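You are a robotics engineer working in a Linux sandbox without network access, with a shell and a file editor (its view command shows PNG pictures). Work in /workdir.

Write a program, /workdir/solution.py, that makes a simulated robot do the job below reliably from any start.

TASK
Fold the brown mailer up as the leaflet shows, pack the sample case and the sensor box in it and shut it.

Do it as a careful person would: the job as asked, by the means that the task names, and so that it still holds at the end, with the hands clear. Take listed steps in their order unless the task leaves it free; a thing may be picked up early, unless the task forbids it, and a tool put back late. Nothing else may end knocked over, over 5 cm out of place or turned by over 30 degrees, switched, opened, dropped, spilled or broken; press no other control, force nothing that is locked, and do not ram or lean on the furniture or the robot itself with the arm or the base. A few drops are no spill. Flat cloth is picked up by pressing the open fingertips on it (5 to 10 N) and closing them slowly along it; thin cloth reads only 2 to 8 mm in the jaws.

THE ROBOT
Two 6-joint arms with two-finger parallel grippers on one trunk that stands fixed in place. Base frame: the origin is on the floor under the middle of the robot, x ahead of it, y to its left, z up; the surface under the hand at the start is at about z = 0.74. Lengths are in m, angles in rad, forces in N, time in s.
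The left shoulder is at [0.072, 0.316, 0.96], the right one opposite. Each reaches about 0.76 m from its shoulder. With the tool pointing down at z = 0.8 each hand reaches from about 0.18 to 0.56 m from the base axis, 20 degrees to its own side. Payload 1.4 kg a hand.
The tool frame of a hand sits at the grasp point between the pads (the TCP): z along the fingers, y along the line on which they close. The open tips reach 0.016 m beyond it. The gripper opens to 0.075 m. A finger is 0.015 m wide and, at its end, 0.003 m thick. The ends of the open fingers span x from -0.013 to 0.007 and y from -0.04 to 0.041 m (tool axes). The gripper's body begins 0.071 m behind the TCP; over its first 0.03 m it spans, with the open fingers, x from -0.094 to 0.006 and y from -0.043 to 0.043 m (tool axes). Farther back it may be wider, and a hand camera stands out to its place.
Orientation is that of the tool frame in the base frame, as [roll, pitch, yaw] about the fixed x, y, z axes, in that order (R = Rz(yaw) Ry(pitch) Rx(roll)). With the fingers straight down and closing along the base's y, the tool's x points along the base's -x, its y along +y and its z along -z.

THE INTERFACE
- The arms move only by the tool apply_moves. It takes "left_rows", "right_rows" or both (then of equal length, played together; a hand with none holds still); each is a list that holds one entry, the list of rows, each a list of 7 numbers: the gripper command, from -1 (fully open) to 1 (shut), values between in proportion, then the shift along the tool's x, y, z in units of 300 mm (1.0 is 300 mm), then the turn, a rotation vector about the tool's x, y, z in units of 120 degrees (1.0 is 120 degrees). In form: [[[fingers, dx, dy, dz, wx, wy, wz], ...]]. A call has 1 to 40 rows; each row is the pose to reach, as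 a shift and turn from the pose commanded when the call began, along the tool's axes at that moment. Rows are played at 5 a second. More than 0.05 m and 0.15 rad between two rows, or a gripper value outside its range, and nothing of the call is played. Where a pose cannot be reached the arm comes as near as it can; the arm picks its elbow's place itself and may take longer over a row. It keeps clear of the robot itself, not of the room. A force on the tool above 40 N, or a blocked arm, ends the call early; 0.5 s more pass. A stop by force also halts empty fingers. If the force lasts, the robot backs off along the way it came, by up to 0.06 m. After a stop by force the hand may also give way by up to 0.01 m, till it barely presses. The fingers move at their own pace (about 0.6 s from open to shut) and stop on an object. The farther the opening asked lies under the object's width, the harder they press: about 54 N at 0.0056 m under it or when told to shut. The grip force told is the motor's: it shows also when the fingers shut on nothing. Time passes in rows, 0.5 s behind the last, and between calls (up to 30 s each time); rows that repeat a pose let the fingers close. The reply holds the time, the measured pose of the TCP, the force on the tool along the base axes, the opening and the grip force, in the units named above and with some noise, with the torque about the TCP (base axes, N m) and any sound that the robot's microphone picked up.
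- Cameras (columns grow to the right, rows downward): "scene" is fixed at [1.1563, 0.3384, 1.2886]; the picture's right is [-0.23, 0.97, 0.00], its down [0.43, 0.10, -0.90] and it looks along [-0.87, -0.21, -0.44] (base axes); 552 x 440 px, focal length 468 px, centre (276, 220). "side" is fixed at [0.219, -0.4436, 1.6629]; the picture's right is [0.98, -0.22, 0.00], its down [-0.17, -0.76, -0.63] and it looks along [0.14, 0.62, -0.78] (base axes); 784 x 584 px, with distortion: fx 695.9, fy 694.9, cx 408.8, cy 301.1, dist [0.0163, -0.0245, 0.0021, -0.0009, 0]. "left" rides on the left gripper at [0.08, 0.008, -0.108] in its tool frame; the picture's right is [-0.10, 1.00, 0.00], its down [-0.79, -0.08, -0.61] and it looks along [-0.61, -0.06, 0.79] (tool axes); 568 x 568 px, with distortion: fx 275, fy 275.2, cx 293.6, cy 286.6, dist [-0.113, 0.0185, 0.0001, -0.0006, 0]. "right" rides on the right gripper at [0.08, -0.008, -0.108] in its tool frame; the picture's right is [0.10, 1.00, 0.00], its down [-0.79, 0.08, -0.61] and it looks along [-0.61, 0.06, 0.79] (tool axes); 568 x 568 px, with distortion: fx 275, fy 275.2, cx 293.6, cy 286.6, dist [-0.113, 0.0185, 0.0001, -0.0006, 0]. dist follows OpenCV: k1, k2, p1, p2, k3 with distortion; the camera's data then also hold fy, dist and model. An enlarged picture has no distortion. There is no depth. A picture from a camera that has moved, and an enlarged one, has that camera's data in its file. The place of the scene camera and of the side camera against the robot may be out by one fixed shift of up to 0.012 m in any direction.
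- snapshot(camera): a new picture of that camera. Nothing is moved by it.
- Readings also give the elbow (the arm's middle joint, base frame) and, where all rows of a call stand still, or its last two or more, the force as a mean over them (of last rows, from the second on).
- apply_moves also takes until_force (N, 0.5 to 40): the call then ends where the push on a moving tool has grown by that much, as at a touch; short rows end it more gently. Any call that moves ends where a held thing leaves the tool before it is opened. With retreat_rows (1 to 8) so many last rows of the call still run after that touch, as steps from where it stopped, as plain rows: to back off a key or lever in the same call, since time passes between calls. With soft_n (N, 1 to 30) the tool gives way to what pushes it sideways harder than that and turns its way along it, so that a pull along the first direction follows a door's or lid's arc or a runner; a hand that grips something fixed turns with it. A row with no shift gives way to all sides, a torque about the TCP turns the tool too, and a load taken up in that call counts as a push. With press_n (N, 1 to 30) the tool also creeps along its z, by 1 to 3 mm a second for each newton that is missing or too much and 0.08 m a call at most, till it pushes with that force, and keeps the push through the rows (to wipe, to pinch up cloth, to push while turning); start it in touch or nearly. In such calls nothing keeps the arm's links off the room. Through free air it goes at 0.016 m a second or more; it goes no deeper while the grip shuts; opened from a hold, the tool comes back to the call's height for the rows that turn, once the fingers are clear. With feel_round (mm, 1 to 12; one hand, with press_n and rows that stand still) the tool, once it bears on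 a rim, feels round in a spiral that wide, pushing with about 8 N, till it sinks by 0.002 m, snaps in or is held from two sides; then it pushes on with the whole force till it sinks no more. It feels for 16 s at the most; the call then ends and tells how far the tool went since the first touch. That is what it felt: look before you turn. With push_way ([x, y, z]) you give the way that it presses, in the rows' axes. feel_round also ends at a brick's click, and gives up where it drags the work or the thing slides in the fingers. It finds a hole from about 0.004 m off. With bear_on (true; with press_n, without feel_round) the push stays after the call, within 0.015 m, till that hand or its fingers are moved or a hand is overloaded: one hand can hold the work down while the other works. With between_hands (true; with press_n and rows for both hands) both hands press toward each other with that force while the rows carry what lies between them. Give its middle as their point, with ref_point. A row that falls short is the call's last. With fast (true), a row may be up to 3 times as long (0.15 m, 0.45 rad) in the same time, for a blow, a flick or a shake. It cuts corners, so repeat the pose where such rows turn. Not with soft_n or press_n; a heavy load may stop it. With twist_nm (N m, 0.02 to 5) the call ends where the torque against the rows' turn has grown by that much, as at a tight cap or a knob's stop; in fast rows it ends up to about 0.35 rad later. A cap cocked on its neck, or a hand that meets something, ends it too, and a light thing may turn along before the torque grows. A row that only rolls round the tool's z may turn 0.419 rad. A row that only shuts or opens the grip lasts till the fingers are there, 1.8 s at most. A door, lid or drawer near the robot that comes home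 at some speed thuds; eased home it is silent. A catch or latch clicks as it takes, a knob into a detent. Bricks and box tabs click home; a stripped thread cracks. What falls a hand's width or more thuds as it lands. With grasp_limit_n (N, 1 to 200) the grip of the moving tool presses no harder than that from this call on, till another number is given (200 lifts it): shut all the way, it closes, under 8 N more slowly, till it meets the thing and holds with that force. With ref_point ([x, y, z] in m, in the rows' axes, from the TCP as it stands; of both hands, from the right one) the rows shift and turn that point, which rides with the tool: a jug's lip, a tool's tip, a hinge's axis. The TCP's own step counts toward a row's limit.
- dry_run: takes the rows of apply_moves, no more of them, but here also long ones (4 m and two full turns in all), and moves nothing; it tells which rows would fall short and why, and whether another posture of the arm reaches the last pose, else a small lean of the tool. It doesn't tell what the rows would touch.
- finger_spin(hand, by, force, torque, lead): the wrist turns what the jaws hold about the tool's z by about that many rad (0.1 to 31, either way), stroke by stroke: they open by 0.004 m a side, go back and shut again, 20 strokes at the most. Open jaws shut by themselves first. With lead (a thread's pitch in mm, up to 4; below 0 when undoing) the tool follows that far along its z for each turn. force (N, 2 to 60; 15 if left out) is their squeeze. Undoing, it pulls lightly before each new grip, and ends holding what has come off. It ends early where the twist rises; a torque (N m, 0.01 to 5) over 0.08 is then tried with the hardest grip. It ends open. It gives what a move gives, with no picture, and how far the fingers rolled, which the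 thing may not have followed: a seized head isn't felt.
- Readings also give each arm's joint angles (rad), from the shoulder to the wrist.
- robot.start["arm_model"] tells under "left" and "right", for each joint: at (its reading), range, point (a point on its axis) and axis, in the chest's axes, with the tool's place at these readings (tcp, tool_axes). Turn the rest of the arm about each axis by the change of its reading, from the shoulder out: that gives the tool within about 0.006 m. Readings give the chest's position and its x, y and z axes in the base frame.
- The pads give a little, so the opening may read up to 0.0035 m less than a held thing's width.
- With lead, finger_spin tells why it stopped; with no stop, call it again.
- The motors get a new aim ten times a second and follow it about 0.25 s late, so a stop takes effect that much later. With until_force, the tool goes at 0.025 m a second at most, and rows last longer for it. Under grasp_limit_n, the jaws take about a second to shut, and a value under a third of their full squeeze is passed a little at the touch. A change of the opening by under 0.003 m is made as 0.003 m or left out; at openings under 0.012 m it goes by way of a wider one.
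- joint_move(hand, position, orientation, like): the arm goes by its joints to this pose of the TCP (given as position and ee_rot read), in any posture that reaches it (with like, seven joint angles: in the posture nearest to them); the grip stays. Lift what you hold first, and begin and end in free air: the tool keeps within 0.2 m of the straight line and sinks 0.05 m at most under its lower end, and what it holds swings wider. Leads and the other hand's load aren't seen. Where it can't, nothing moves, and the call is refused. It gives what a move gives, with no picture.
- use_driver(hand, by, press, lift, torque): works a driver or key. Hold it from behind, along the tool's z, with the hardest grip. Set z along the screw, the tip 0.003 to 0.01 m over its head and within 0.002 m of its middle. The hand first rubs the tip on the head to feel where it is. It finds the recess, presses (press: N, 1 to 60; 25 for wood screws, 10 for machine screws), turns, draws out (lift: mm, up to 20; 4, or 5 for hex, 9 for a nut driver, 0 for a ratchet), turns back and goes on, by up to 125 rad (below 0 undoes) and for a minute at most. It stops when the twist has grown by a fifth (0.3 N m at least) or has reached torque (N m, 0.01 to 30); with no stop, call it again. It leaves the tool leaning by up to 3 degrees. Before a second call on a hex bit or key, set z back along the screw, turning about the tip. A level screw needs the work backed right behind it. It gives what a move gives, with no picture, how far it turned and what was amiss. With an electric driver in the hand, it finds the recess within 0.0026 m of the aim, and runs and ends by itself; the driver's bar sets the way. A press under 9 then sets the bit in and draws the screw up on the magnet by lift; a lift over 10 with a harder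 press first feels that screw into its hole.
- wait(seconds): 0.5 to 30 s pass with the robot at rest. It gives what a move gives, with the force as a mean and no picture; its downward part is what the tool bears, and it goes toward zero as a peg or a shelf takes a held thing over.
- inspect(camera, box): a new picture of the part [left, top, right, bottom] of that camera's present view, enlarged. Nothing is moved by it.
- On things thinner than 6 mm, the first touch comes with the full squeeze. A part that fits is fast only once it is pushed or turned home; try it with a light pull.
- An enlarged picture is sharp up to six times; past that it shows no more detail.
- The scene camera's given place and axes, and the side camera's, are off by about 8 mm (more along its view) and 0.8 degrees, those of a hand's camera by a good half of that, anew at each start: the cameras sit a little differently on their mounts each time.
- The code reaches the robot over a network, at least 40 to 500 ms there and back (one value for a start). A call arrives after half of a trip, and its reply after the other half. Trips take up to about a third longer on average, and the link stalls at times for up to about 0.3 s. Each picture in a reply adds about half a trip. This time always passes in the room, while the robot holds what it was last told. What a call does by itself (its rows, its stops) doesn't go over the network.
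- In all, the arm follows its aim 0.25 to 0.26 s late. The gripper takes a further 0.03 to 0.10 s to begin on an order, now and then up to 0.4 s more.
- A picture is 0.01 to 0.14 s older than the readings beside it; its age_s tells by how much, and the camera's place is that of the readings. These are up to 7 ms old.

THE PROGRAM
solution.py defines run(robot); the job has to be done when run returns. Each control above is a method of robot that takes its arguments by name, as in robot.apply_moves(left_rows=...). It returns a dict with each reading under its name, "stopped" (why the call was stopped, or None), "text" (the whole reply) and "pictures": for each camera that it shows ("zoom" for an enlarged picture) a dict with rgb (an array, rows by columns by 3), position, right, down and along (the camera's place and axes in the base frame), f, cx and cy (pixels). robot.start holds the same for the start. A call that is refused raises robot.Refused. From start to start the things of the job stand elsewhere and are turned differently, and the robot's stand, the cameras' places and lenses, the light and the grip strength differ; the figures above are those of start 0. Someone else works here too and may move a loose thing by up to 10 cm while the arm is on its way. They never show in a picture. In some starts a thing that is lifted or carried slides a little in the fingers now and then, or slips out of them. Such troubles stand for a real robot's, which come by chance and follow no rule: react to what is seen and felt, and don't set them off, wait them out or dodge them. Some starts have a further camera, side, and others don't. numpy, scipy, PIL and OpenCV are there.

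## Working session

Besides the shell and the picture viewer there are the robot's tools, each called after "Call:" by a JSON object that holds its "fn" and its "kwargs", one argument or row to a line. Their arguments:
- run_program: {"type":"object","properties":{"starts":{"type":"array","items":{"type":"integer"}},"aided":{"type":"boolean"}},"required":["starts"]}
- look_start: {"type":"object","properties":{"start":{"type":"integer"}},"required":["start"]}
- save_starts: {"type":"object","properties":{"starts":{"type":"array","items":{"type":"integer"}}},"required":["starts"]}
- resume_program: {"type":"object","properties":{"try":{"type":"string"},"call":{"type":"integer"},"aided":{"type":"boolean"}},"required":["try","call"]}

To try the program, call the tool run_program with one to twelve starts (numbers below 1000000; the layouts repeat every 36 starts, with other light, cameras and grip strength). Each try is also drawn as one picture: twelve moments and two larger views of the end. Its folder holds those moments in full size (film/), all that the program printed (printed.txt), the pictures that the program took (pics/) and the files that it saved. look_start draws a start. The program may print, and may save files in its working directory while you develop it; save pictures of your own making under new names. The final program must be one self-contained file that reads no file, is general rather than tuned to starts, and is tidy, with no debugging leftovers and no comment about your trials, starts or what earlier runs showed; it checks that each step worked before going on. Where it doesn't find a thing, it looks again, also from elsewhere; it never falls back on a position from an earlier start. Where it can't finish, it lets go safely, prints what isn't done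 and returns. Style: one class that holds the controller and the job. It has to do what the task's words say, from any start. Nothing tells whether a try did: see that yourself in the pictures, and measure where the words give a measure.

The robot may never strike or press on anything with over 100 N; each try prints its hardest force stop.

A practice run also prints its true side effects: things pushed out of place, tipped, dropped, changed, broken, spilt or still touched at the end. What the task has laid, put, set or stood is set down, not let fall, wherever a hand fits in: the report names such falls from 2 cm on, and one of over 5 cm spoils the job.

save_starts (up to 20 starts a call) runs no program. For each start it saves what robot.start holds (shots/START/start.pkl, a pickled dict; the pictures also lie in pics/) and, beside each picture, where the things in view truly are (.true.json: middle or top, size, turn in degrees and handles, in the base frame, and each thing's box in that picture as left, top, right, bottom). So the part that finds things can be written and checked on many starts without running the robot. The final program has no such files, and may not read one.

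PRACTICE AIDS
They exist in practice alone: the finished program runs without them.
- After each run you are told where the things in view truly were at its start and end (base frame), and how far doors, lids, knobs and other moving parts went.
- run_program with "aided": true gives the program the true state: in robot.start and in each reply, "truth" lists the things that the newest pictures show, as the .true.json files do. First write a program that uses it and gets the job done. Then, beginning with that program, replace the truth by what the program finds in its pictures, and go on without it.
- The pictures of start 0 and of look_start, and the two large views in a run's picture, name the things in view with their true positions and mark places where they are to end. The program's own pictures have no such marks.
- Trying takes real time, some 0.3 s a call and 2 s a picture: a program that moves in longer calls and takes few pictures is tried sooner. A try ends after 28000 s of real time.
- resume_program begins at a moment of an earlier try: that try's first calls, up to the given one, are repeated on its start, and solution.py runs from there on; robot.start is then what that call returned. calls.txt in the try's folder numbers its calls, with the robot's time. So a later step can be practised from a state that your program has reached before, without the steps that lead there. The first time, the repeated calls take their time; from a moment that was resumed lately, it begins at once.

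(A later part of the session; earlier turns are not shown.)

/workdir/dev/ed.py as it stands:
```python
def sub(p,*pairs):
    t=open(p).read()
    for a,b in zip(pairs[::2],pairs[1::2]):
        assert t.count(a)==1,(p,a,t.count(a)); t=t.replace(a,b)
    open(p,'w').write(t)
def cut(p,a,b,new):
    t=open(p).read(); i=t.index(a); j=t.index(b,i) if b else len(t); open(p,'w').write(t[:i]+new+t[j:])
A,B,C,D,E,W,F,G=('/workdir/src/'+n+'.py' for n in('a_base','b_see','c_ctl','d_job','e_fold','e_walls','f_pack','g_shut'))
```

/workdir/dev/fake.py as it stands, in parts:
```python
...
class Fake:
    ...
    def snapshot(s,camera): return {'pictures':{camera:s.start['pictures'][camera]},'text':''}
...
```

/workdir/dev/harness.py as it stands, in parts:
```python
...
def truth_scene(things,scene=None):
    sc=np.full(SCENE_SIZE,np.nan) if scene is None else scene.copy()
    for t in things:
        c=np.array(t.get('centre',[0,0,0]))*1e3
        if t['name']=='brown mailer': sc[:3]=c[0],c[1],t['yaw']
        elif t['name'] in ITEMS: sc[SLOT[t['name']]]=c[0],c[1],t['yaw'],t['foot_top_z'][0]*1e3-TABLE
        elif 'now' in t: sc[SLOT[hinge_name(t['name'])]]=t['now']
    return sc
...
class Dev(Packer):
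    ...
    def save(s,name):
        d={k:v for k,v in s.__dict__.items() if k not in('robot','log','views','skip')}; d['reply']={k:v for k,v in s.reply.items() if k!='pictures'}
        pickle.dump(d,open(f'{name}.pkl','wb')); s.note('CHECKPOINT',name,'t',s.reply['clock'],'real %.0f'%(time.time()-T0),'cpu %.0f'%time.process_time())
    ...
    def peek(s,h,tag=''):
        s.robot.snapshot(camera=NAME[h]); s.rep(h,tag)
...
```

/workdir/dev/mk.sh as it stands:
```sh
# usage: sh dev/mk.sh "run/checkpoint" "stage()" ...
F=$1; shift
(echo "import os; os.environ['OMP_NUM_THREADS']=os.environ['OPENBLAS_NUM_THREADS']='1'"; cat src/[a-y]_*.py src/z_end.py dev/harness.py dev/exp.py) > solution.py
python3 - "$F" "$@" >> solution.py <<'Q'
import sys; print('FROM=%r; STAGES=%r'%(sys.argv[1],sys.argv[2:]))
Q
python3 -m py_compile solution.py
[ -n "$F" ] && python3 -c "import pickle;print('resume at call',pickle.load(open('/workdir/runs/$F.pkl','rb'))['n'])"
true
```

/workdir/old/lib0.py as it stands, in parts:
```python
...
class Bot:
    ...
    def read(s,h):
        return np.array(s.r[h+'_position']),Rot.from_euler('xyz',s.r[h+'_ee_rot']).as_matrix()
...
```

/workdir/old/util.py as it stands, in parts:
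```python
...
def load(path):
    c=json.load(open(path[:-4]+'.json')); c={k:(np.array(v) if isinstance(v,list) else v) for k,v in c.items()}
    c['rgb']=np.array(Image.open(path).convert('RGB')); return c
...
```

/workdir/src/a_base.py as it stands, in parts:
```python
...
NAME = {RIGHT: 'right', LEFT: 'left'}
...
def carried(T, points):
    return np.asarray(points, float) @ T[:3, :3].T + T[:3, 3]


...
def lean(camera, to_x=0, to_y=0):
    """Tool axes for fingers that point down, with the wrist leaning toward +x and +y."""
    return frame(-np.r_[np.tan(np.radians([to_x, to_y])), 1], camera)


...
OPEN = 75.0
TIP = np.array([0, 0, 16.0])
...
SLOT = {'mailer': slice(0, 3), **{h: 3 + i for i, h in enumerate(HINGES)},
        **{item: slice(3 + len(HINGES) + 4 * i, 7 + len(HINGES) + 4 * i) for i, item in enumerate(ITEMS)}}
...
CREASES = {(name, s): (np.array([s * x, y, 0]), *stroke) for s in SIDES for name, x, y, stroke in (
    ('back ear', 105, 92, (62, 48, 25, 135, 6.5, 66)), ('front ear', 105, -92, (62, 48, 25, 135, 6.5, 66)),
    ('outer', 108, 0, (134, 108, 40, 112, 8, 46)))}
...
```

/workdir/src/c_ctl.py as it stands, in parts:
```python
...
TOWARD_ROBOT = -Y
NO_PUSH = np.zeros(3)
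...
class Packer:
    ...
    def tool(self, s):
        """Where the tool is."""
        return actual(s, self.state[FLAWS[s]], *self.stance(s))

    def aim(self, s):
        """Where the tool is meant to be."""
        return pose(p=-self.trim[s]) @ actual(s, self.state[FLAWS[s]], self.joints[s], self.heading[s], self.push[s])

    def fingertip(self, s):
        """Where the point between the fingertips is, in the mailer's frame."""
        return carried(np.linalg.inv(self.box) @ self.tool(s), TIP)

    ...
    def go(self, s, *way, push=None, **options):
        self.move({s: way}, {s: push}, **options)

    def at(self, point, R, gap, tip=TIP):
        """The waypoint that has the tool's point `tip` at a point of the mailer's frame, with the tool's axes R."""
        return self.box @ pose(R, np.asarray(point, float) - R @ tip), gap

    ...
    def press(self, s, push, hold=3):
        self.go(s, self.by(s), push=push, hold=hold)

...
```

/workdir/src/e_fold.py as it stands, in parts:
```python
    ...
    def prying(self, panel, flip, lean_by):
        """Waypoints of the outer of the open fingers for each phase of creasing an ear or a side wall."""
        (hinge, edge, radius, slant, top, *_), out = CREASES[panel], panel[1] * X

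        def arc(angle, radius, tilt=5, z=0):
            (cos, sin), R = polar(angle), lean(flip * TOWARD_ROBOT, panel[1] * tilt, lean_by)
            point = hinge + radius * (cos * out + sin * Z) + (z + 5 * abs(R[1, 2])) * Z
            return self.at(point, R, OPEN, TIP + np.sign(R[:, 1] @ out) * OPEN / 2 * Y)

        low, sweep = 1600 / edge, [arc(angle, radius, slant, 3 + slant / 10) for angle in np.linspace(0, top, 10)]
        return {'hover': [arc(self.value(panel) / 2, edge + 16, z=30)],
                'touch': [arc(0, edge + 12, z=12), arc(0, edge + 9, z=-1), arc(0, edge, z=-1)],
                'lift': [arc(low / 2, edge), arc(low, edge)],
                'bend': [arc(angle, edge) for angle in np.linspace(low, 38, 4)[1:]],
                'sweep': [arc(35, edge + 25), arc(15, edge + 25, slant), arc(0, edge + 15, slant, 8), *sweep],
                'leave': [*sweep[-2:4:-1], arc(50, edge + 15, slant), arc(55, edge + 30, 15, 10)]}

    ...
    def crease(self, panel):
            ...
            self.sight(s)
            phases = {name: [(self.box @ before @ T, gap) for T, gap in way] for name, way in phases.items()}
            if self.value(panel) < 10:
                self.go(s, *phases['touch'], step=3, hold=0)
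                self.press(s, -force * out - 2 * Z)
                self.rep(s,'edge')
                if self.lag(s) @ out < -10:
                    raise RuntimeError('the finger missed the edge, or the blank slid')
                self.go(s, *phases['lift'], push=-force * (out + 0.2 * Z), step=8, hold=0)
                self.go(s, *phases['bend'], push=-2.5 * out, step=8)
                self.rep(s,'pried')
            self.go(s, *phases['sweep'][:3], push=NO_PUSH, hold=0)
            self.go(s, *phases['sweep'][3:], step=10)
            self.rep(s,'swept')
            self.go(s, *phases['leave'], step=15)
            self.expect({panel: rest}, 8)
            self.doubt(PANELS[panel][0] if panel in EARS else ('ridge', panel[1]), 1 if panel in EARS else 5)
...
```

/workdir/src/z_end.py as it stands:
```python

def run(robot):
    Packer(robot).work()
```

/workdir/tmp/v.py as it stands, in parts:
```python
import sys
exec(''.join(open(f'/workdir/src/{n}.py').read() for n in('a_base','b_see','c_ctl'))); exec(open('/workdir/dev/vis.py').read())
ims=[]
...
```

```bash
cd /workdir && cat > dev/l.sh <<'Q'
# usage: sh dev/l.sh RUN:START from to [grep -v]
d=runs/$(echo $1 | sed 's/:/_start/'); awk -v a=$2 -v b=$3 '$1+0>=a && $1+0<=b' $d/log.txt | grep -Ev "CHECK|File|~~${4:+|$4}" | sed -E 's/\[ +/[/g; s/ +\]/]/g; s/  +/ /g; s/\. / /g; s/\.\]/]/g; s/ look / /; s/ gap 7[45][.0-9]*//' | cut -c1-${W:-125}
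Q
sh dev/l.sh 098:24 138 160; echo; sh dev/l.sh 098:0 150 200 | head -22
```

```text
140 r 0.90 d[1.2 -2.4 -0.1] box[317.3 -1.2 -88.4] e[-7.7 -3.2 -0.4]
142 edge r err [1.3 -2.8 1]
144 pried r err [-6.2 1.8 0.5]
146 swept r err [2.2 -3.2 -3.3]
148 r 0.82 d[0.8 -0.2 -0.1] box[317.1 -0.8 -88.4] e[-7.9 -2.8 -0.4] rbe=63(0.5) rr=-4!-0(-) lfe=72(0.7)
150 r 0.88 d[0.2 0.1 -0] box[317.2 -0.5 -88.4] e[-7.8 -2.5 -0.4]
152 edge r err [3.5 -3.1 0.5] rr:-0
154 pried r err [-6.5 2.6 0.7]
156 swept r err [1.1 -3.1 -2.7]
158 r 0.81 d[0.3 -0.1 -0.1] box[317 -0.4 -88.4] e[-8 -2.4 -0.4] ro=3(1.0) rr=-4!-1(-)
160 r 0.86 d[0.1 0.1 -0.1] box[316.6 -0.4 -88.3] e[-8.4 -2.4 -0.3] rr=-1(-)

150 r 0.76 d[0.1 0.4 0.2] box[331.2 1.2 -90.1] e[7.2 -8.8 -1.1] ro=3(1.0) rr=-5!-0(-) lfe=72!68(0.8)
152 r 0.78 d[-0 -0.4 -0.1] box[331.3 1.1 -90.1] e[7.3 -8.9 -1.1] rr=-2(-) lfe=72!68(-)
154 edge r err [-0.4 -3.3 1.2] lfe:68
156 pried r err [-7.8 4.3 0.7] lfe:68
158 swept r err [1.1 -1.8 -2.5] lfe:68
160 r 0.76 d[0.1 0.2 0.1] box[331.3 1.2 -90.1] e[7.3 -8.8 -1.1] rr=-3!0(-) lfe=73!68(0.9) lbe=69(0.8)
162 r 0.83 d[0 -0.4 -0.1] box[331.8 1.1 -90.1] e[7.8 -8.9 -1.1] rr=-0(-) lfe=73!68(-) lbe=70!66(-)
164 edge r err [1.2 -3.4 0.9] lfe:68 lbe:66
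166 pried r err [-3.2 0.6 1.9] lfe:68 lbe:66
168 swept r err [3.7 -2.2 -4.2] ro:106 rr:6 ri:5 lfe:68 lbe:66
170 r 0.63 d[-0.1 0.3 0] box[331.7 1 -90.2] e[7.7 -9 -1.2] ro=53(0.2) lfe=72!68(1.0) lbe=70!66(0.8)
175 r 0.53 d[-0.1 0.7 0] box[331.1 1 -90.1] e[7.1 -9 -1.1] rbe=67(0.6) lfe=76!68(0.7)
180 l 0.89 d[0.8 -0.7 -0.1] box[331.5 2.1 -89.9] e[7.5 -7.9 -0.9] rbe=69!65(0.5) lfe=67(1.0) sampl[412.7 490.6 129.5](0.1)e[-
182 edge l err [-7.4 -2.9 0.5] rbe:65 lbe:66
184 pried l err [5.1 3.1 0.9] rbe:65 lbe:66
186 swept l err [-1.1 -0.7 -2] rbe:65 lbe:66
188 l 0.91 d[-0.9 0.2 -0.1] box[330.8 1.5 -90] e[6.8 -8.5 -1] rfe=64(1.0) rbe=70!65(-) ro=55!51(0.7) lbe=64(0.9) lr=-3(-)
190 l 0.86 d[0.5 0.1 -0.1] box[331.1 2.1 -89.9] e[7.1 -7.9 -0.9] rbe=71!65(0.4) ro=55!51(-)
192 edge l err [-3.4 -2.8 0.9] rbe:65 ro:51 lr:-0
194 pried l err [5.6 2.9 1.2] rbe:65 ro:51
196 swept l err [-1.8 -2.6 -2.3] rbe:65 ro:51
198 l 0.92 d[-0.8 0.2 -0.1] box[330.5 1.5 -90] e[6.5 -8.5 -1] rfe=62!67(1.0) rbe=72!65(-) ro=56!51(0.8) lo=3(1.0) lr=-4!-1(-)
```

```bash
cd /workdir && python3 - <<'Q'
exec(open('dev/ed.py').read())
sub(E,"""                'lift': [arc(low / 2, edge), arc(low, edge)],
""","""                'ease': [arc(0, edge, z=4)],
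                'lift': [arc(low / 2, edge), arc(low, edge)],
""","""                self.go(s, *phases['lift'], push""","""                self.go(s, *phases['ease'], push=-force * (out + 0.2 * Z), step=0.7, hold=0)
                self.peek(s,'eased')
                self.go(s, *phases['lift'], push""")
Q
sh dev/mk.sh "098_start24/mishap178" "crease(('outer',1))" "crease(('outer',-1))"; sh dev/l.sh 098:35 187 262 | head -34;  sh dev/l.sh 098:0 288 300
```

```text
resume at call 178
187 == fold_tray
190 r 0.67 d[0.2 -0.5 0.1] box[320.1 1.7 -89.5] e[0.1 -3.3 -0.5] rbe=66(0.5) ro=53(0.2) lbe=71!67(0.8) lr=-2!1(-)
192 pinch r err [-0.7 -1 -1.2] gap 2.1 rbe:79 lbe:67 lr:1
193 top r err [-2 -13.1 -8.4] gap 2.1 box[319 1 -88] back:12 rbe:92 lbe:67
199 r 0.57 d[-2.4 53.8 0.4] box[338.6 -2.2 -90.3] e[0.6 -1.2 -1.3] back=12(-) ro=60!48(0.1) lo=50(0.8) lr=-2!1(-)
199 MISHAP the back wall does not stay up ['f', 'fold_tray', 'crease_wall']
219 r 0.75 d[-0.6 0.3 -0.1] box[338.5 -3.3 -89.6] e[0.5 -2.3 -0.6] lid=3(-) flap=-3(0.8) ro=51(0.3) rr=-2!1(-) ri=-3!1(1.0) l
219 l 0.80 d[0.4 0.5 0.3] box[338.3 -3 -89.5] e[0.3 -2 -0.5] ro=52!48(0.2) rr=-2!1(-) ri=-3!1(1.0) lo=51!48(1.0) lr=-3!1(-) l
219 r 0.84 d[0.1 -0.1 0.2] box[338.3 -2.9 -89.5] e[0.3 -1.9 -0.5] ro=53!48(0.3) rr=-2!1(-) ri=-3!1(-) lfe=65!69(1.0) lbe=63!6
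219 == fold_tray
222 r 0.68 d[-0.1 0.7 -0.1] box[337.8 -2.9 -89.6] e[-0.2 -1.9 -0.6] rbe=68(0.6) lr=-3!1(-) li=-2!1(-)
224 pinch r err [-1.5 -0.5 -0.1] gap 2.1 box[338 -1 -90] flap:1 rbe:80 ro:48 rr:1 ri:1 lbe:66 lr:1 li:1
225 top r err [-2 -7.3 1] gap 2.1 box[372 2 -88] back:59 flap:1 rbe:92 ro:48 rr:1 ri:1 lbe:66 li:1
231 r 0.75 d[2.8 2.1 0.1] box[387.2 2.7 -89.8] e[2.2 -1.3 -0.8] back=21(0.8) ro=48(0.2) ri=-2!1(0.7) lo=51!46(0.8) lr=-3!1(-)
231 MISHAP the back wall does not stay up ['f', 'fold_tray', 'crease_wall']
251 r 0.62 d[1.9 -0 0.1] box[385.5 4.4 -89.5] e[0.5 0.4 -0.5] flap=2(0.3) rfe=62!66(0.4) rbe=64!68(0.4) ro=50!47(0.2) rr=-4!1
251 l 0.75 d[-1.2 0.2 0.1] box[385.5 3.6 -89.5] e[0.5 -0.4 -0.5] rfe=63!66(0.8) ro=53!47(0.4) rr=-4!1(-) ri=-5!1(0.9) rw=0(0.
251 r 0.75 d[-0.5 0.2 0] box[385.5 3.5 -89.5] e[0.5 -0.5 -0.5] rfe=63!66(-) ro=50!47(0.5) rr=-4!1(-) ri=-5!1(-) lfe=65!68(1.0
251 == fold_tray
254 r 0.61 d[-1.1 0.5 -0.2] box[384.8 2.2 -89.3] e[-0.2 -1.8 -0.3] rfe=63!66(-) rbe=68(0.5) ri=-0(1.0) lr=-3!1(-) li=-2!1(-)
256 pinch r err [-1.7 -1.1 -0.5] gap 2.1 box[385 5 -89] rfe:66 rbe:80 ro:47 rr:1 lr:1 li:1
257 top r err [-0.8 -4.2 0] gap 2.1 box[383 4 -90] back:63 rfe:66 rbe:90 ro:47 rr:1 lbe:66 li:1
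288 == fold_tray
291 r 0.64 d[0.4 0.6 0.1] box[330.5 2.1 -90.1] e[6.5 -7.9 -1.1] rfe=62!67(-) rbe=65(0.5) ro=51(0.2) rr=-2!1(-)
293 pinch r err [-0.8 -1.5 -1.2] gap 2.1 rfe:67 rbe:80 rr:1 lr:1
294 top r err [-2.8 -5.9 -1.7] gap 2.1 box[369 10 -87] back:62 rfe:67 rbe:92 rr:1
300 r 0.69 d[-1 6.3 0.1] box[386 -0.9 -90.4] e[7 -6.9 -1.4] back=22(0.7) rfe=66(1.0) ro=44(0.1) rr=-3!1(-) lo=52!49(0.9)
300 MISHAP the back wall does not stay up ['f', 'fold_tray', 'crease_wall']
```

Call:
{"fn": "resume_program", "kwargs": {
  "try": "098_start24",
  "call": 178,
  "aided": true
}}

```text
start 24: the program ran to its end; ended at 555 s after 48 calls; force stops 0; side effects: mailer is still touched; picture: runs/099_start24/film.png
truly, at the start (base frame, m): brown mailer middle [0.375, -0.133, 0.741], turned 33.0 degrees; sample case middle [0.352, 0.318, 0.749], turned -15.0 degrees; brown mailer inside top [0.373, -0.129, 0.743], turned 33.0 degrees; sensor box middle [0.329, -0.409, 0.75], turned 6.0 degrees; brown mailer lid middle [0.268, 0.032, 0.741], turned to 0.0 degrees (shut 90.0, open 0.0); brown mailer tuck flap middle [0.217, 0.111, 0.741], turned to -0.0 degrees (shut 90.0, open 0.0); brown mailer right lid wing middle [0.369, 0.099, 0.741], turned to 0.0 degrees (shut 90.0, open 0.0); brown mailer back wall middle [0.321, -0.049, 0.741], turned to -0.0 degrees (shut 90.0, open 0.0); brown mailer left lid wing middle [0.165, -0.033, 0.741], turned to 0.0 degrees (shut 90.0, open 0.0); brown mailer left front ear middle [0.315, -0.288, 0.741], turned to -0.0 degrees (shut 90.0, open 0.0); brown mailer left outer wall middle [0.256, -0.209, 0.741], turned to 0.0 degrees (shut 90.0, open 0.0); brown mailer right back ear middle [0.435, 0.023, 0.741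], turned to 0.0 degrees (shut 90.0, open 0.0); brown mailer left wall top middle [0.226, -0.229, 0.741], turned to 0.0 degrees (shut 90.0, open 0.0); brown mailer left inner wall middle [0.197, -0.248, 0.741], turned to 0.0 degrees (shut 90.0, open 0.0); brown mailer front wall middle [0.429, -0.216, 0.741], turned to 0.0 degrees (shut 90.0, open 0.0); brown mailer left back ear middle [0.208, -0.124, 0.741], turned to 0.0 degrees (shut 90.0, open 0.0)
truly, at the end (base frame, m): brown mailer middle [0.325, 0.003, 0.741], turned -88.0 degrees; sample case middle [0.346, 0.377, 0.749], turned 1.0 degrees; brown mailer inside top [0.329, 0.003, 0.743], turned -88.0 degrees; sensor box middle [0.329, -0.409, 0.75], turned 6.0 degrees; brown mailer back wall middle [0.424, 0.007, 0.741], turned to 0.0 degrees (shut 90.0, open 0.0); brown mailer left back ear middle [0.418, 0.123, 0.769], turned to 67.5 degrees (shut 90.0, open 0.0); brown mailer left outer wall middle [0.319, 0.144, 0.742], turned to 0.1 degrees (shut 90.0, open 0.0); brown mailer left wall top middle [0.318, 0.18, 0.742], turned to 0.1 degrees (shut 90.0, open 0.0); brown mailer front wall middle [0.226, -0.001, 0.742], turned to -0.0 degrees (shut 90.0, open 0.0); brown mailer left front ear middle [0.223, 0.115, 0.769], turned to 68.9 degrees (shut 90.0, open 0.0); brown mailer lid middle [0.521, 0.011, 0.741], turned to -0.0 degrees (shut 90.0, open 0.0); brown mailer right wall top middle [0.331, -0.174, 0.742], turned to -0.3 degrees (shut 90.0, open 0.0); brown mailer left inner wall middle [0.317, 0.215, 0.742], turned to 0.1 degrees (shut 90.0, open 0.0); brown mailer right outer wall middle [0.33, -0.138, 0.742], turned to 0.5 degrees (shut 90.0, open 0.0); brown mailer right inner wall middle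 [0.333, -0.209, 0.742], turned to -0.4 degrees (shut 90.0, open 0.0); brown mailer left lid wing middle [0.518, 0.132, 0.742], turned to 1.0 degrees (shut 90.0, open 0.0)
truly, parts that move: brown mailer lid turns from 90 (shut) to 0 (open) degrees: 0 at the start, -0.1 to 0.6 on the way, -0 at the end; brown mailer tuck flap turns from 90 (shut) to 0 (open) degrees: -0 at the start, -0 to -0 on the way, -0 at the end; brown mailer right lid wing turns from 90 (shut) to 0 (open) degrees: 0 at the start, 0 to 0 on the way, 0 at the end; brown mailer back wall turns from 90 (shut) to 0 (open) degrees: -0 at the start, -1 to 0.3 on the way, 0 at the end; brown mailer left lid wing turns from 90 (shut) to 0 (open) degrees: 0 at the start, 0 to 1.1 on the way, 1 at the end; brown mailer left front ear turns from 90 (shut) to 0 (open) degrees: -0 at the start, -0 to 134.9 on the way, 68.9 at the end; brown mailer left outer wall turns from 90 (shut) to 0 (open) degrees: 0 at the start, 0 to 0.6 on the way, 0.1 at the end; brown mailer right back ear turns from 90 (shut) to 0 (open) degrees: 0 at the start, 0 to 133.7 on the way, 65.3 at the end
==',st); eval('b.'+st); b.save(''.join(c for c in st if c.isalnum() or c in '-_'))
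                     ~~~~^^^^^^^^^
  File "<string>", line 1, in <module>
  File "solution.py", line 1380, in crease
    raise RuntimeError(f'the {panel[0]} does not stay up')
RuntimeError: the outer does not stay up
```

```bash
cd /workdir && sh dev/l.sh 099:24 0 999 " [rl] 0\." | head -40
```

```text
178 == crease(('outer',1))
182 edge r err [4.3 -3.7 0.3] lbe:68
184 eased r err [-0.1 -3.4 -2.8] lbe:68
186 pried r err [-7.4 2.5 1.3] lbe:68
188 swept r err [0.9 -3 -2.5] lbe:68
194 edge r err [0.1 -3.9 1.1] lbe:68
196 eased r err [0.3 -4.4 -1.9] lbe:68
198 pried r err [-8.2 2.1 0.9] lbe:68
200 swept r err [1.8 -3.3 -3.2] lbe:68
206 edge r err [-0.1 -3.9 1] lbe:68
208 eased r err [-0.2 -3.9 -2.1] lbe:68
210 pried r err [-7.1 1.2 0.7] lbe:68
212 swept r err [1.4 -2.6 -3.2] lbe:68
218 edge r err [4.1 -3.4 0.4] lbe:68
220 eased r err [-0 -3.9 -2.3] lbe:68
222 pried r err [-6.9 3 1.6] lbe:68
224 swept r err [0.6 -3.3 -2.4] lbe:68
226 Traceback (most recent call last):
 b.note('==',st); eval('b.'+st); b.save(''.join(c for c in st if c.isalnum() or c in '-_'))
 raise RuntimeError(f'the {panel[0]} does not stay up')
RuntimeError: the outer does not stay up
```

```bash
cd /workdir && cat > tmp/ck.py <<'Q'
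import sys
exec(''.join(open(f'/workdir/src/{n}.py').read() for n in('a_base','b_see','c_ctl','d_job','e_fold','e_walls','f_pack','g_shut'))); exec(open('/workdir/dev/vis.py').read())
class Q(Packer):
    tell=True
    def note(s,*a): print(*a)
def ck(p):
    b=Q.__new__(Q); b.locked=set(); b.__dict__.update(pickle.load(open(f'/workdir/runs/{p.replace(":","_start")}.pkl','rb'))); return b
Q
python3 - <<'Q'
exec(open('/workdir/tmp/ck.py').read())
for c in ('098:24/mishap178','098:24/mishap257','098:0/mishap218'):
    b=ck(c); print(c,b.fingertip(1),b.fingertip(-1),b.push)
Q
ls runs/099_start24/pics | grep png | head -8 | tr '\n' ' '
```

```text
098:24/mishap178 [165.79  -1.06 153.47] [-45.81  33.68  -1.41] {1: array([0., 0., 0.]), -1: array([  0.,   0., -28.])}
098:24/mishap257 [166.03  -1.01 152.07] [-45.76  34.83  -1.23] {1: array([0., 0., 0.]), -1: array([  0.,   0., -28.])}
098:0/mishap218 [49.31 -7.73 -0.77] [-166.83   -1.66  154.71] {1: array([  0.,   0., -28.]), -1: array([0., 0., 0.])}
215_right.png 217_right.png 221_right.png 228_right.png 230_right.png 234_right.png 241_right.png 243_right.png 
```

```bash
cd /workdir && python3 - <<'Q'
from PIL import Image
import glob
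f=sorted(glob.glob('/workdir/runs/099_start24/pics/*.png')); print([x[-13:] for x in f])
ims=[Image.open(x).convert('RGB') for x in (f[1],f[2],f[4])]
o=Image.new('RGB',(568+500,568)); o.paste(ims[1],(0,0)) if 0 else 0
o.paste(ims[0],(0,0)); o.paste(ims[0].crop((120,220,460,420)).resize((500,294),Image.LANCZOS),(568,0)); o.paste(ims[2].crop((120,220,460,406)).resize((500,274),Image.LANCZOS),(568,294)); o.save('/workdir/tmp/a.png')
Q
```

```text
['215_right.png', '217_right.png', '221_right.png', '228_right.png', '230_right.png', '234_right.png', '241_right.png', '243_right.png', '248_right.png', '254_right.png', '256_right.png', '261_right.png', '267_right.png']
```

View /workdir/tmp/a.png

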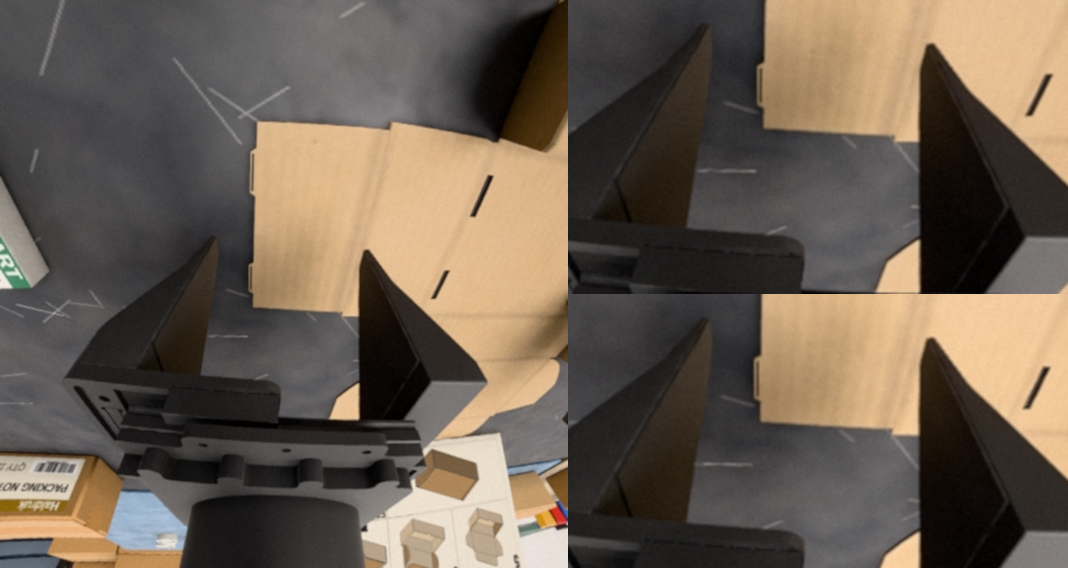

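```bash
cd /workdir && python3 - <<'Q'
from PIL import Image
ims=[Image.open(f'/workdir/runs/099_start24/pics/{n}_right.png').convert('RGB').crop((150,150,420,330)).resize((540,360),Image.LANCZOS) for n in (221,234)]
o=Image.new('RGB',(1080,360)); o.paste(ims[0],(0,0)); o.paste(ims[1],(540,0)); o.save('/workdir/tmp/a.png')
Q
```

```text
(no output)
```

View /workdir/tmp/a.png

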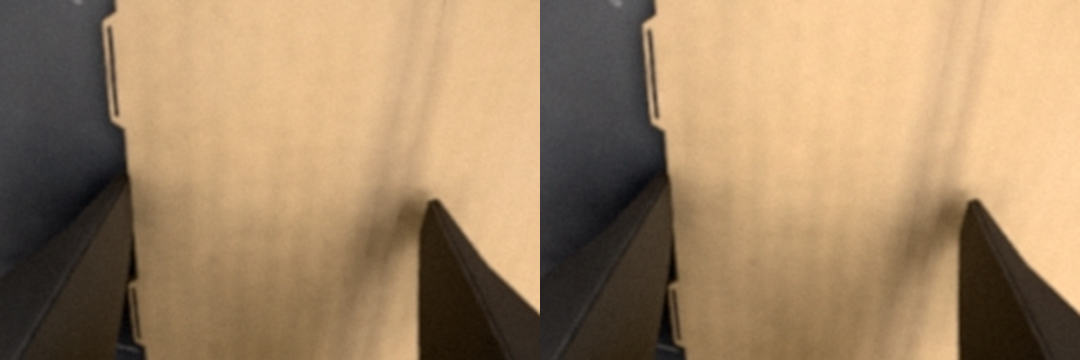

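```bash
cd /workdir && cat > dev/exp.py <<'Q'
def _pry(b,tilt,force,down,s=1):
    panel=('outer',s); hinge=CREASES[panel][0]; out=s*X; edge=134
    R0=np.linalg.inv(b.box)@b.aim(s); flip=1 if R0[1,0]<0 else -1
    def arc(z,radius=134):
        R=lean(flip*TOWARD_ROBOT,s*tilt,0); return b.at(hinge+np.sqrt(radius**2-max(z,0)**2)*out+z*Z,R,OPEN,TIP+np.sign(R[:,1]@out)*OPEN/2*Y)
    def tell(t):
        b.robot.snapshot(camera=NAME[s]); T=np.linalg.inv(b.box)@b.tool(s); tip=carried(T,TIP+np.sign(T[0,1]*s)*OPEN/2*Y); tr=truth_scene(b.truth)
        b.note(t,tip,'tilt %.1f'%np.degrees(np.arctan2(-s*T[0,2],-T[2,2])),'F',np.array(b.reply[NAME[s]+'_force']),'truth',tr[[SLOT[(n,s)] for n in('outer','ridge','inner')]])
    b.note('PRY',tilt,force,down)
    b.go(s,arc(40,152),arc(12,146),push=NO_PUSH); b.go(s,arc(-1,143),arc(-1),step=3,hold=0); b.press(s,-force*out-down*Z); tell('edge')
    b.go(s,arc(4),push=-force*(out+0.2*Z),step=0.7,hold=0); tell('4')
    for z in (9,16,28): b.go(s,arc(z),push=-force*(out+0.2*Z),step=4,hold=0); tell(z)
    b.go(s,arc(10),push=-2*out,step=6); b.go(s,arc(12,150),push=NO_PUSH)
Dev.pry=_pry
Q
sh dev/mk.sh "098_start24/mishap178" "pry(5,8,2)" "pry(12,8,2)" "pry(5,8,7)" "pry(2,8,2)" "pry(20,8,4)"
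```

```text
resume at call 178
```

Call:
{"fn": "resume_program", "kwargs": {
  "try": "098_start24",
  "call": 178,
  "aided": true
}}

```text
start 24: the program ran to its end; ended at 518 s after 70 calls; force stops 0; side effects: mailer is still touched; picture: runs/100_start24/film.png
truly, at the start (base frame, m): brown mailer middle [0.375, -0.133, 0.741], turned 33.0 degrees; sample case middle [0.352, 0.318, 0.749], turned -15.0 degrees; brown mailer inside top [0.373, -0.129, 0.743], turned 33.0 degrees; sensor box middle [0.329, -0.409, 0.75], turned 6.0 degrees; brown mailer lid middle [0.268, 0.032, 0.741], turned to 0.0 degrees (shut 90.0, open 0.0); brown mailer tuck flap middle [0.217, 0.111, 0.741], turned to -0.0 degrees (shut 90.0, open 0.0); brown mailer right lid wing middle [0.369, 0.099, 0.741], turned to 0.0 degrees (shut 90.0, open 0.0); brown mailer back wall middle [0.321, -0.049, 0.741], turned to -0.0 degrees (shut 90.0, open 0.0); brown mailer left lid wing middle [0.165, -0.033, 0.741], turned to 0.0 degrees (shut 90.0, open 0.0); brown mailer left front ear middle [0.315, -0.288, 0.741], turned to -0.0 degrees (shut 90.0, open 0.0); brown mailer left outer wall middle [0.256, -0.209, 0.741], turned to 0.0 degrees (shut 90.0, open 0.0); brown mailer right back ear middle [0.435, 0.023, 0.741], turned to 0.0 degrees (shut 90.0, open 0.0); brown mailer left wall top middle [0.226, -0.229, 0.741], turned to 0.0 degrees (shut 90.0, open 0.0); brown mailer left inner wall middle [0.197, -0.248, 0.741], turned to 0.0 degrees (shut 90.0, open 0.0); brown mailer front wall middle [0.429, -0.216, 0.741], turned to 0.0 degrees (shut 90.0, open 0.0); brown mailer left back ear middle [0.208, -0.124, 0.741], turned to 0.0 degrees (shut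 90.0, open 0.0)
truly, at the end (base frame, m): brown mailer middle [0.325, 0.005, 0.741], turned -88.0 degrees; sample case middle [0.346, 0.377, 0.749], turned 1.0 degrees; brown mailer inside top [0.329, 0.005, 0.743], turned -88.0 degrees; sensor box middle [0.329, -0.409, 0.75], turned 6.0 degrees; brown mailer right inner wall middle [0.332, -0.207, 0.744], turned to 1.2 degrees (shut 90.0, open 0.0); brown mailer right wall top middle [0.331, -0.172, 0.742], turned to 1.2 degrees (shut 90.0, open 0.0); brown mailer back wall middle [0.424, 0.008, 0.741], turned to 0.0 degrees (shut 90.0, open 0.0); brown mailer left back ear middle [0.418, 0.124, 0.769], turned to 67.4 degrees (shut 90.0, open 0.0); brown mailer right outer wall middle [0.33, -0.136, 0.742], turned to 0.5 degrees (shut 90.0, open 0.0); brown mailer left outer wall middle [0.32, 0.145, 0.742], turned to 0.2 degrees (shut 90.0, open 0.0); brown mailer left wall top middle [0.319, 0.181, 0.742], turned to 0.1 degrees (shut 90.0, open 0.0); brown mailer right front ear middle [0.231, -0.115, 0.769], turned to 67.3 degrees (shut 90.0, open 0.0); brown mailer front wall middle [0.226, 0.001, 0.742], turned to 0.0 degrees (shut 90.0, open 0.0); brown mailer right back ear middle [0.426, -0.109, 0.769], turned to 65.3 degrees (shut 90.0, open 0.0); brown mailer left front ear middle [0.223, 0.117, 0.769], turned to 68.9 degrees (shut 90.0, open 0.0); brown mailer lid middle [0.521, 0.011, 0.742], turned to -0.0 degrees (shut 90.0, open 0.0)
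truly, parts that move: brown mailer lid turns from 90 (shut) to 0 (open) degrees: 0 at the start, 0 to 0 on the way, -0 at the end; brown mailer tuck flap turns from 90 (shut) to 0 (open) degrees: -0 at the start, -0 to -0 on the way, -0 at the end; brown mailer right lid wing turns from 90 (shut) to 0 (open) degrees: 0 at the start, 0 to 0 on the way, 0 at the end; brown mailer back wall turns from 90 (shut) to 0 (open) degrees: -0 at the start, -0 to -0 on the way, 0 at the end; brown mailer left lid wing turns from 90 (shut) to 0 (open) degrees: 0 at the start, 0 to 1 on the way, 1 at the end; brown mailer left front ear turns from 90 (shut) to 0 (open) degrees: -0 at the start, -0 to 69 on the way, 68.9 at the end; brown mailer left outer wall turns from 90 (shut) to 0 (open) degrees: 0 at the start, 0 to 0.2 on the way, 0.2 at the end; brown mailer right back ear turns from 90 (shut) to 0 (open) degrees: 0 at the start, 0 to 65.4 on the way, 65.3 at the end
```

```bash
cd /workdir && sh dev/l.sh 100:24 0 999 "==" | head -40
```

```text
178 PRY 5 8 2
182 edge [246.4 -4 0.7] tilt 3.3 F [-4 -8.2 6.9] truth [0.1 -0.2 0]
184 4 [241.7 -4.5 1.7] tilt 4.3 F [-0.6 -6.4 -3.5] truth [0.4 -0.2 0]
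186 9 [241.8 -4.8 7] tilt 4.3 F [-1.2 -6.2 -4.2] truth [2 0.6 0.4]
188 16 [240.9 -4.3 14.3] tilt 4.6 F [-1.7 -8.1 -3.6] truth [2.5 3.6 3.3]
190 28 [238.4 -4.6 26.7] tilt 4.8 F [-0.8 -8.3 -3.5] truth [3.4 8 7.7]
192 PRY 12 8 2
196 edge [240.8 -4.7 0.8] tilt 11.9 F [-5.8 -8.3 7.5] truth [0.6 1.2 1.2]
198 4 [240.8 -4.6 1.8] tilt 11.9 F [-1.2 -8.3 -4.1] truth [0.8 1.2 1.2]
200 9 [240.3 -5 7.6] tilt 11.9 F [-1.8 -7.8 -4] truth [2.5 2.1 1.8]
202 16 [239.5 -5 15] tilt 11.9 F [-1 -8.8 -3.6] truth [3.2 4.6 4.3]
204 28 [236.7 -5 26.8] tilt 12.0 F [-0.7 -7.7 -3.2] truth [4.7 8.5 8.1]
206 PRY 5 8 7
210 edge [252 -4.9 0.2] tilt 2.2 F [-4.5 -10.6 11.2] truth [-0 0.4 1.2]
212 4 [241.3 -5.3 1.2] tilt 4.5 F [-0.8 -7.9 -4.3] truth [0.4 0.4 1.2]
214 9 [241.2 -5.2 6.6] tilt 4.6 F [-1.5 -7 -3.8] truth [2.2 1.3 1.2]
216 16 [240.1 -5.2 13.8] tilt 4.7 F [-0.8 -8.7 -2.5] truth [3 4.1 3.8]
218 28 [237.6 -5.3 26.2] tilt 4.9 F [-1.4 -6.9 -4] truth [4 8.3 7.9]
220 PRY 2 8 2
224 edge [241 -1.6 0.4] tilt 1.8 F [-4.4 -9.4 5.6] truth [-0 0 0.8]
226 4 [241.2 -2.3 2.8] tilt 1.7 F [2 -7.4 -3.7] truth [0.7 0.2 0.8]
228 9 [240.9 -1.7 7.7] tilt 1.8 F [0.8 -7.2 -3.5] truth [2.4 1.1 0.8]
230 16 [240.5 -1.9 13.9] tilt 2.0 F [0.2 -8.5 -4.3] truth [2.8 3.3 3]
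232 28 [238.1 -2 26.3] tilt 2.0 F [-1.4 -7.7 -2.6] truth [3.6 8.3 8]
234 PRY 20 8 4
238 edge [250.5 -5.2 0.7] tilt 18.1 F [0.9 -11.7 11.5] truth [0.5 1.1 1.2]
240 4 [239 -5.4 2.4] tilt 20.1 F [1.8 -6.5 -4.3] truth [0.4 1.2 1.2]
242 9 [238.7 -5.6 7.3] tilt 20.2 F [-0.8 -5.8 -4.6] truth [2.7 1.9 1.6]
244 16 [238.2 -5.5 15.6] tilt 20.1 F [-0.4 -7.5 -4.2] truth [3.6 4.1 3.8]
246 28 [235.1 -6.3 27.1] tilt 20.3 F [-0.8 -6.8 -2.8] truth [5.6 7.4 6.9]
```

```bash
cd /workdir; ls; wc src/*.py; cat dev/mk.sh; cat dev/exp.py | head -80
```

```text
__pycache__
dev
old
pics
runs
shots
solution.py
src
start0
tmp
   329   2308  15222 src/a_base.py
   262   2008  14854 src/b_see.py
   423   2517  21584 src/c_ctl.py
   256   1527  13325 src/d_job.py
   265   1608  13992 src/e_fold.py
   215   1231  10917 src/e_walls.py
    79    469   3732 src/f_pack.py
   156    905   8052 src/g_shut.py
     3      3     42 src/z_end.py
  1988  12576 101720 total
# usage: sh dev/mk.sh "run/checkpoint" "stage()" ...
F=$1; shift
(echo "import os; os.environ['OMP_NUM_THREADS']=os.environ['OPENBLAS_NUM_THREADS']='1'"; cat src/[a-y]_*.py src/z_end.py dev/harness.py dev/exp.py) > solution.py
python3 - "$F" "$@" >> solution.py <<'Q'
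import sys; print('FROM=%r; STAGES=%r'%(sys.argv[1],sys.argv[2:]))
Q
python3 -m py_compile solution.py
[ -n "$F" ] && python3 -c "import pickle;print('resume at call',pickle.load(open('/workdir/runs/$F.pkl','rb'))['n'])"
true
def _pry(b,tilt,force,down,s=1):
    panel=('outer',s); hinge=CREASES[panel][0]; out=s*X; edge=134
    R0=np.linalg.inv(b.box)@b.aim(s); flip=1 if R0[1,0]<0 else -1
    def arc(z,radius=134):
        R=lean(flip*TOWARD_ROBOT,s*tilt,0); return b.at(hinge+np.sqrt(radius**2-max(z,0)**2)*out+z*Z,R,OPEN,TIP+np.sign(R[:,1]@out)*OPEN/2*Y)
    def tell(t):
        b.robot.snapshot(camera=NAME[s]); T=np.linalg.inv(b.box)@b.tool(s); tip=carried(T,TIP+np.sign(T[0,1]*s)*OPEN/2*Y); tr=truth_scene(b.truth)
        b.note(t,tip,'tilt %.1f'%np.degrees(np.arctan2(-s*T[0,2],-T[2,2])),'F',np.array(b.reply[NAME[s]+'_force']),'truth',tr[[SLOT[(n,s)] for n in('outer','ridge','inner')]])
    b.note('PRY',tilt,force,down)
    b.go(s,arc(40,152),arc(12,146),push=NO_PUSH); b.go(s,arc(-1,143),arc(-1),step=3,hold=0); b.press(s,-force*out-down*Z); tell('edge')
    b.go(s,arc(4),push=-force*(out+0.2*Z),step=0.7,hold=0); tell('4')
    for z in (9,16,28): b.go(s,arc(z),push=-force*(out+0.2*Z),step=4,hold=0); tell(z)
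    b.go(s,arc(10),push=-2*out,step=6); b.go(s,arc(12,150),push=NO_PUSH)
Dev.pry=_pry
```

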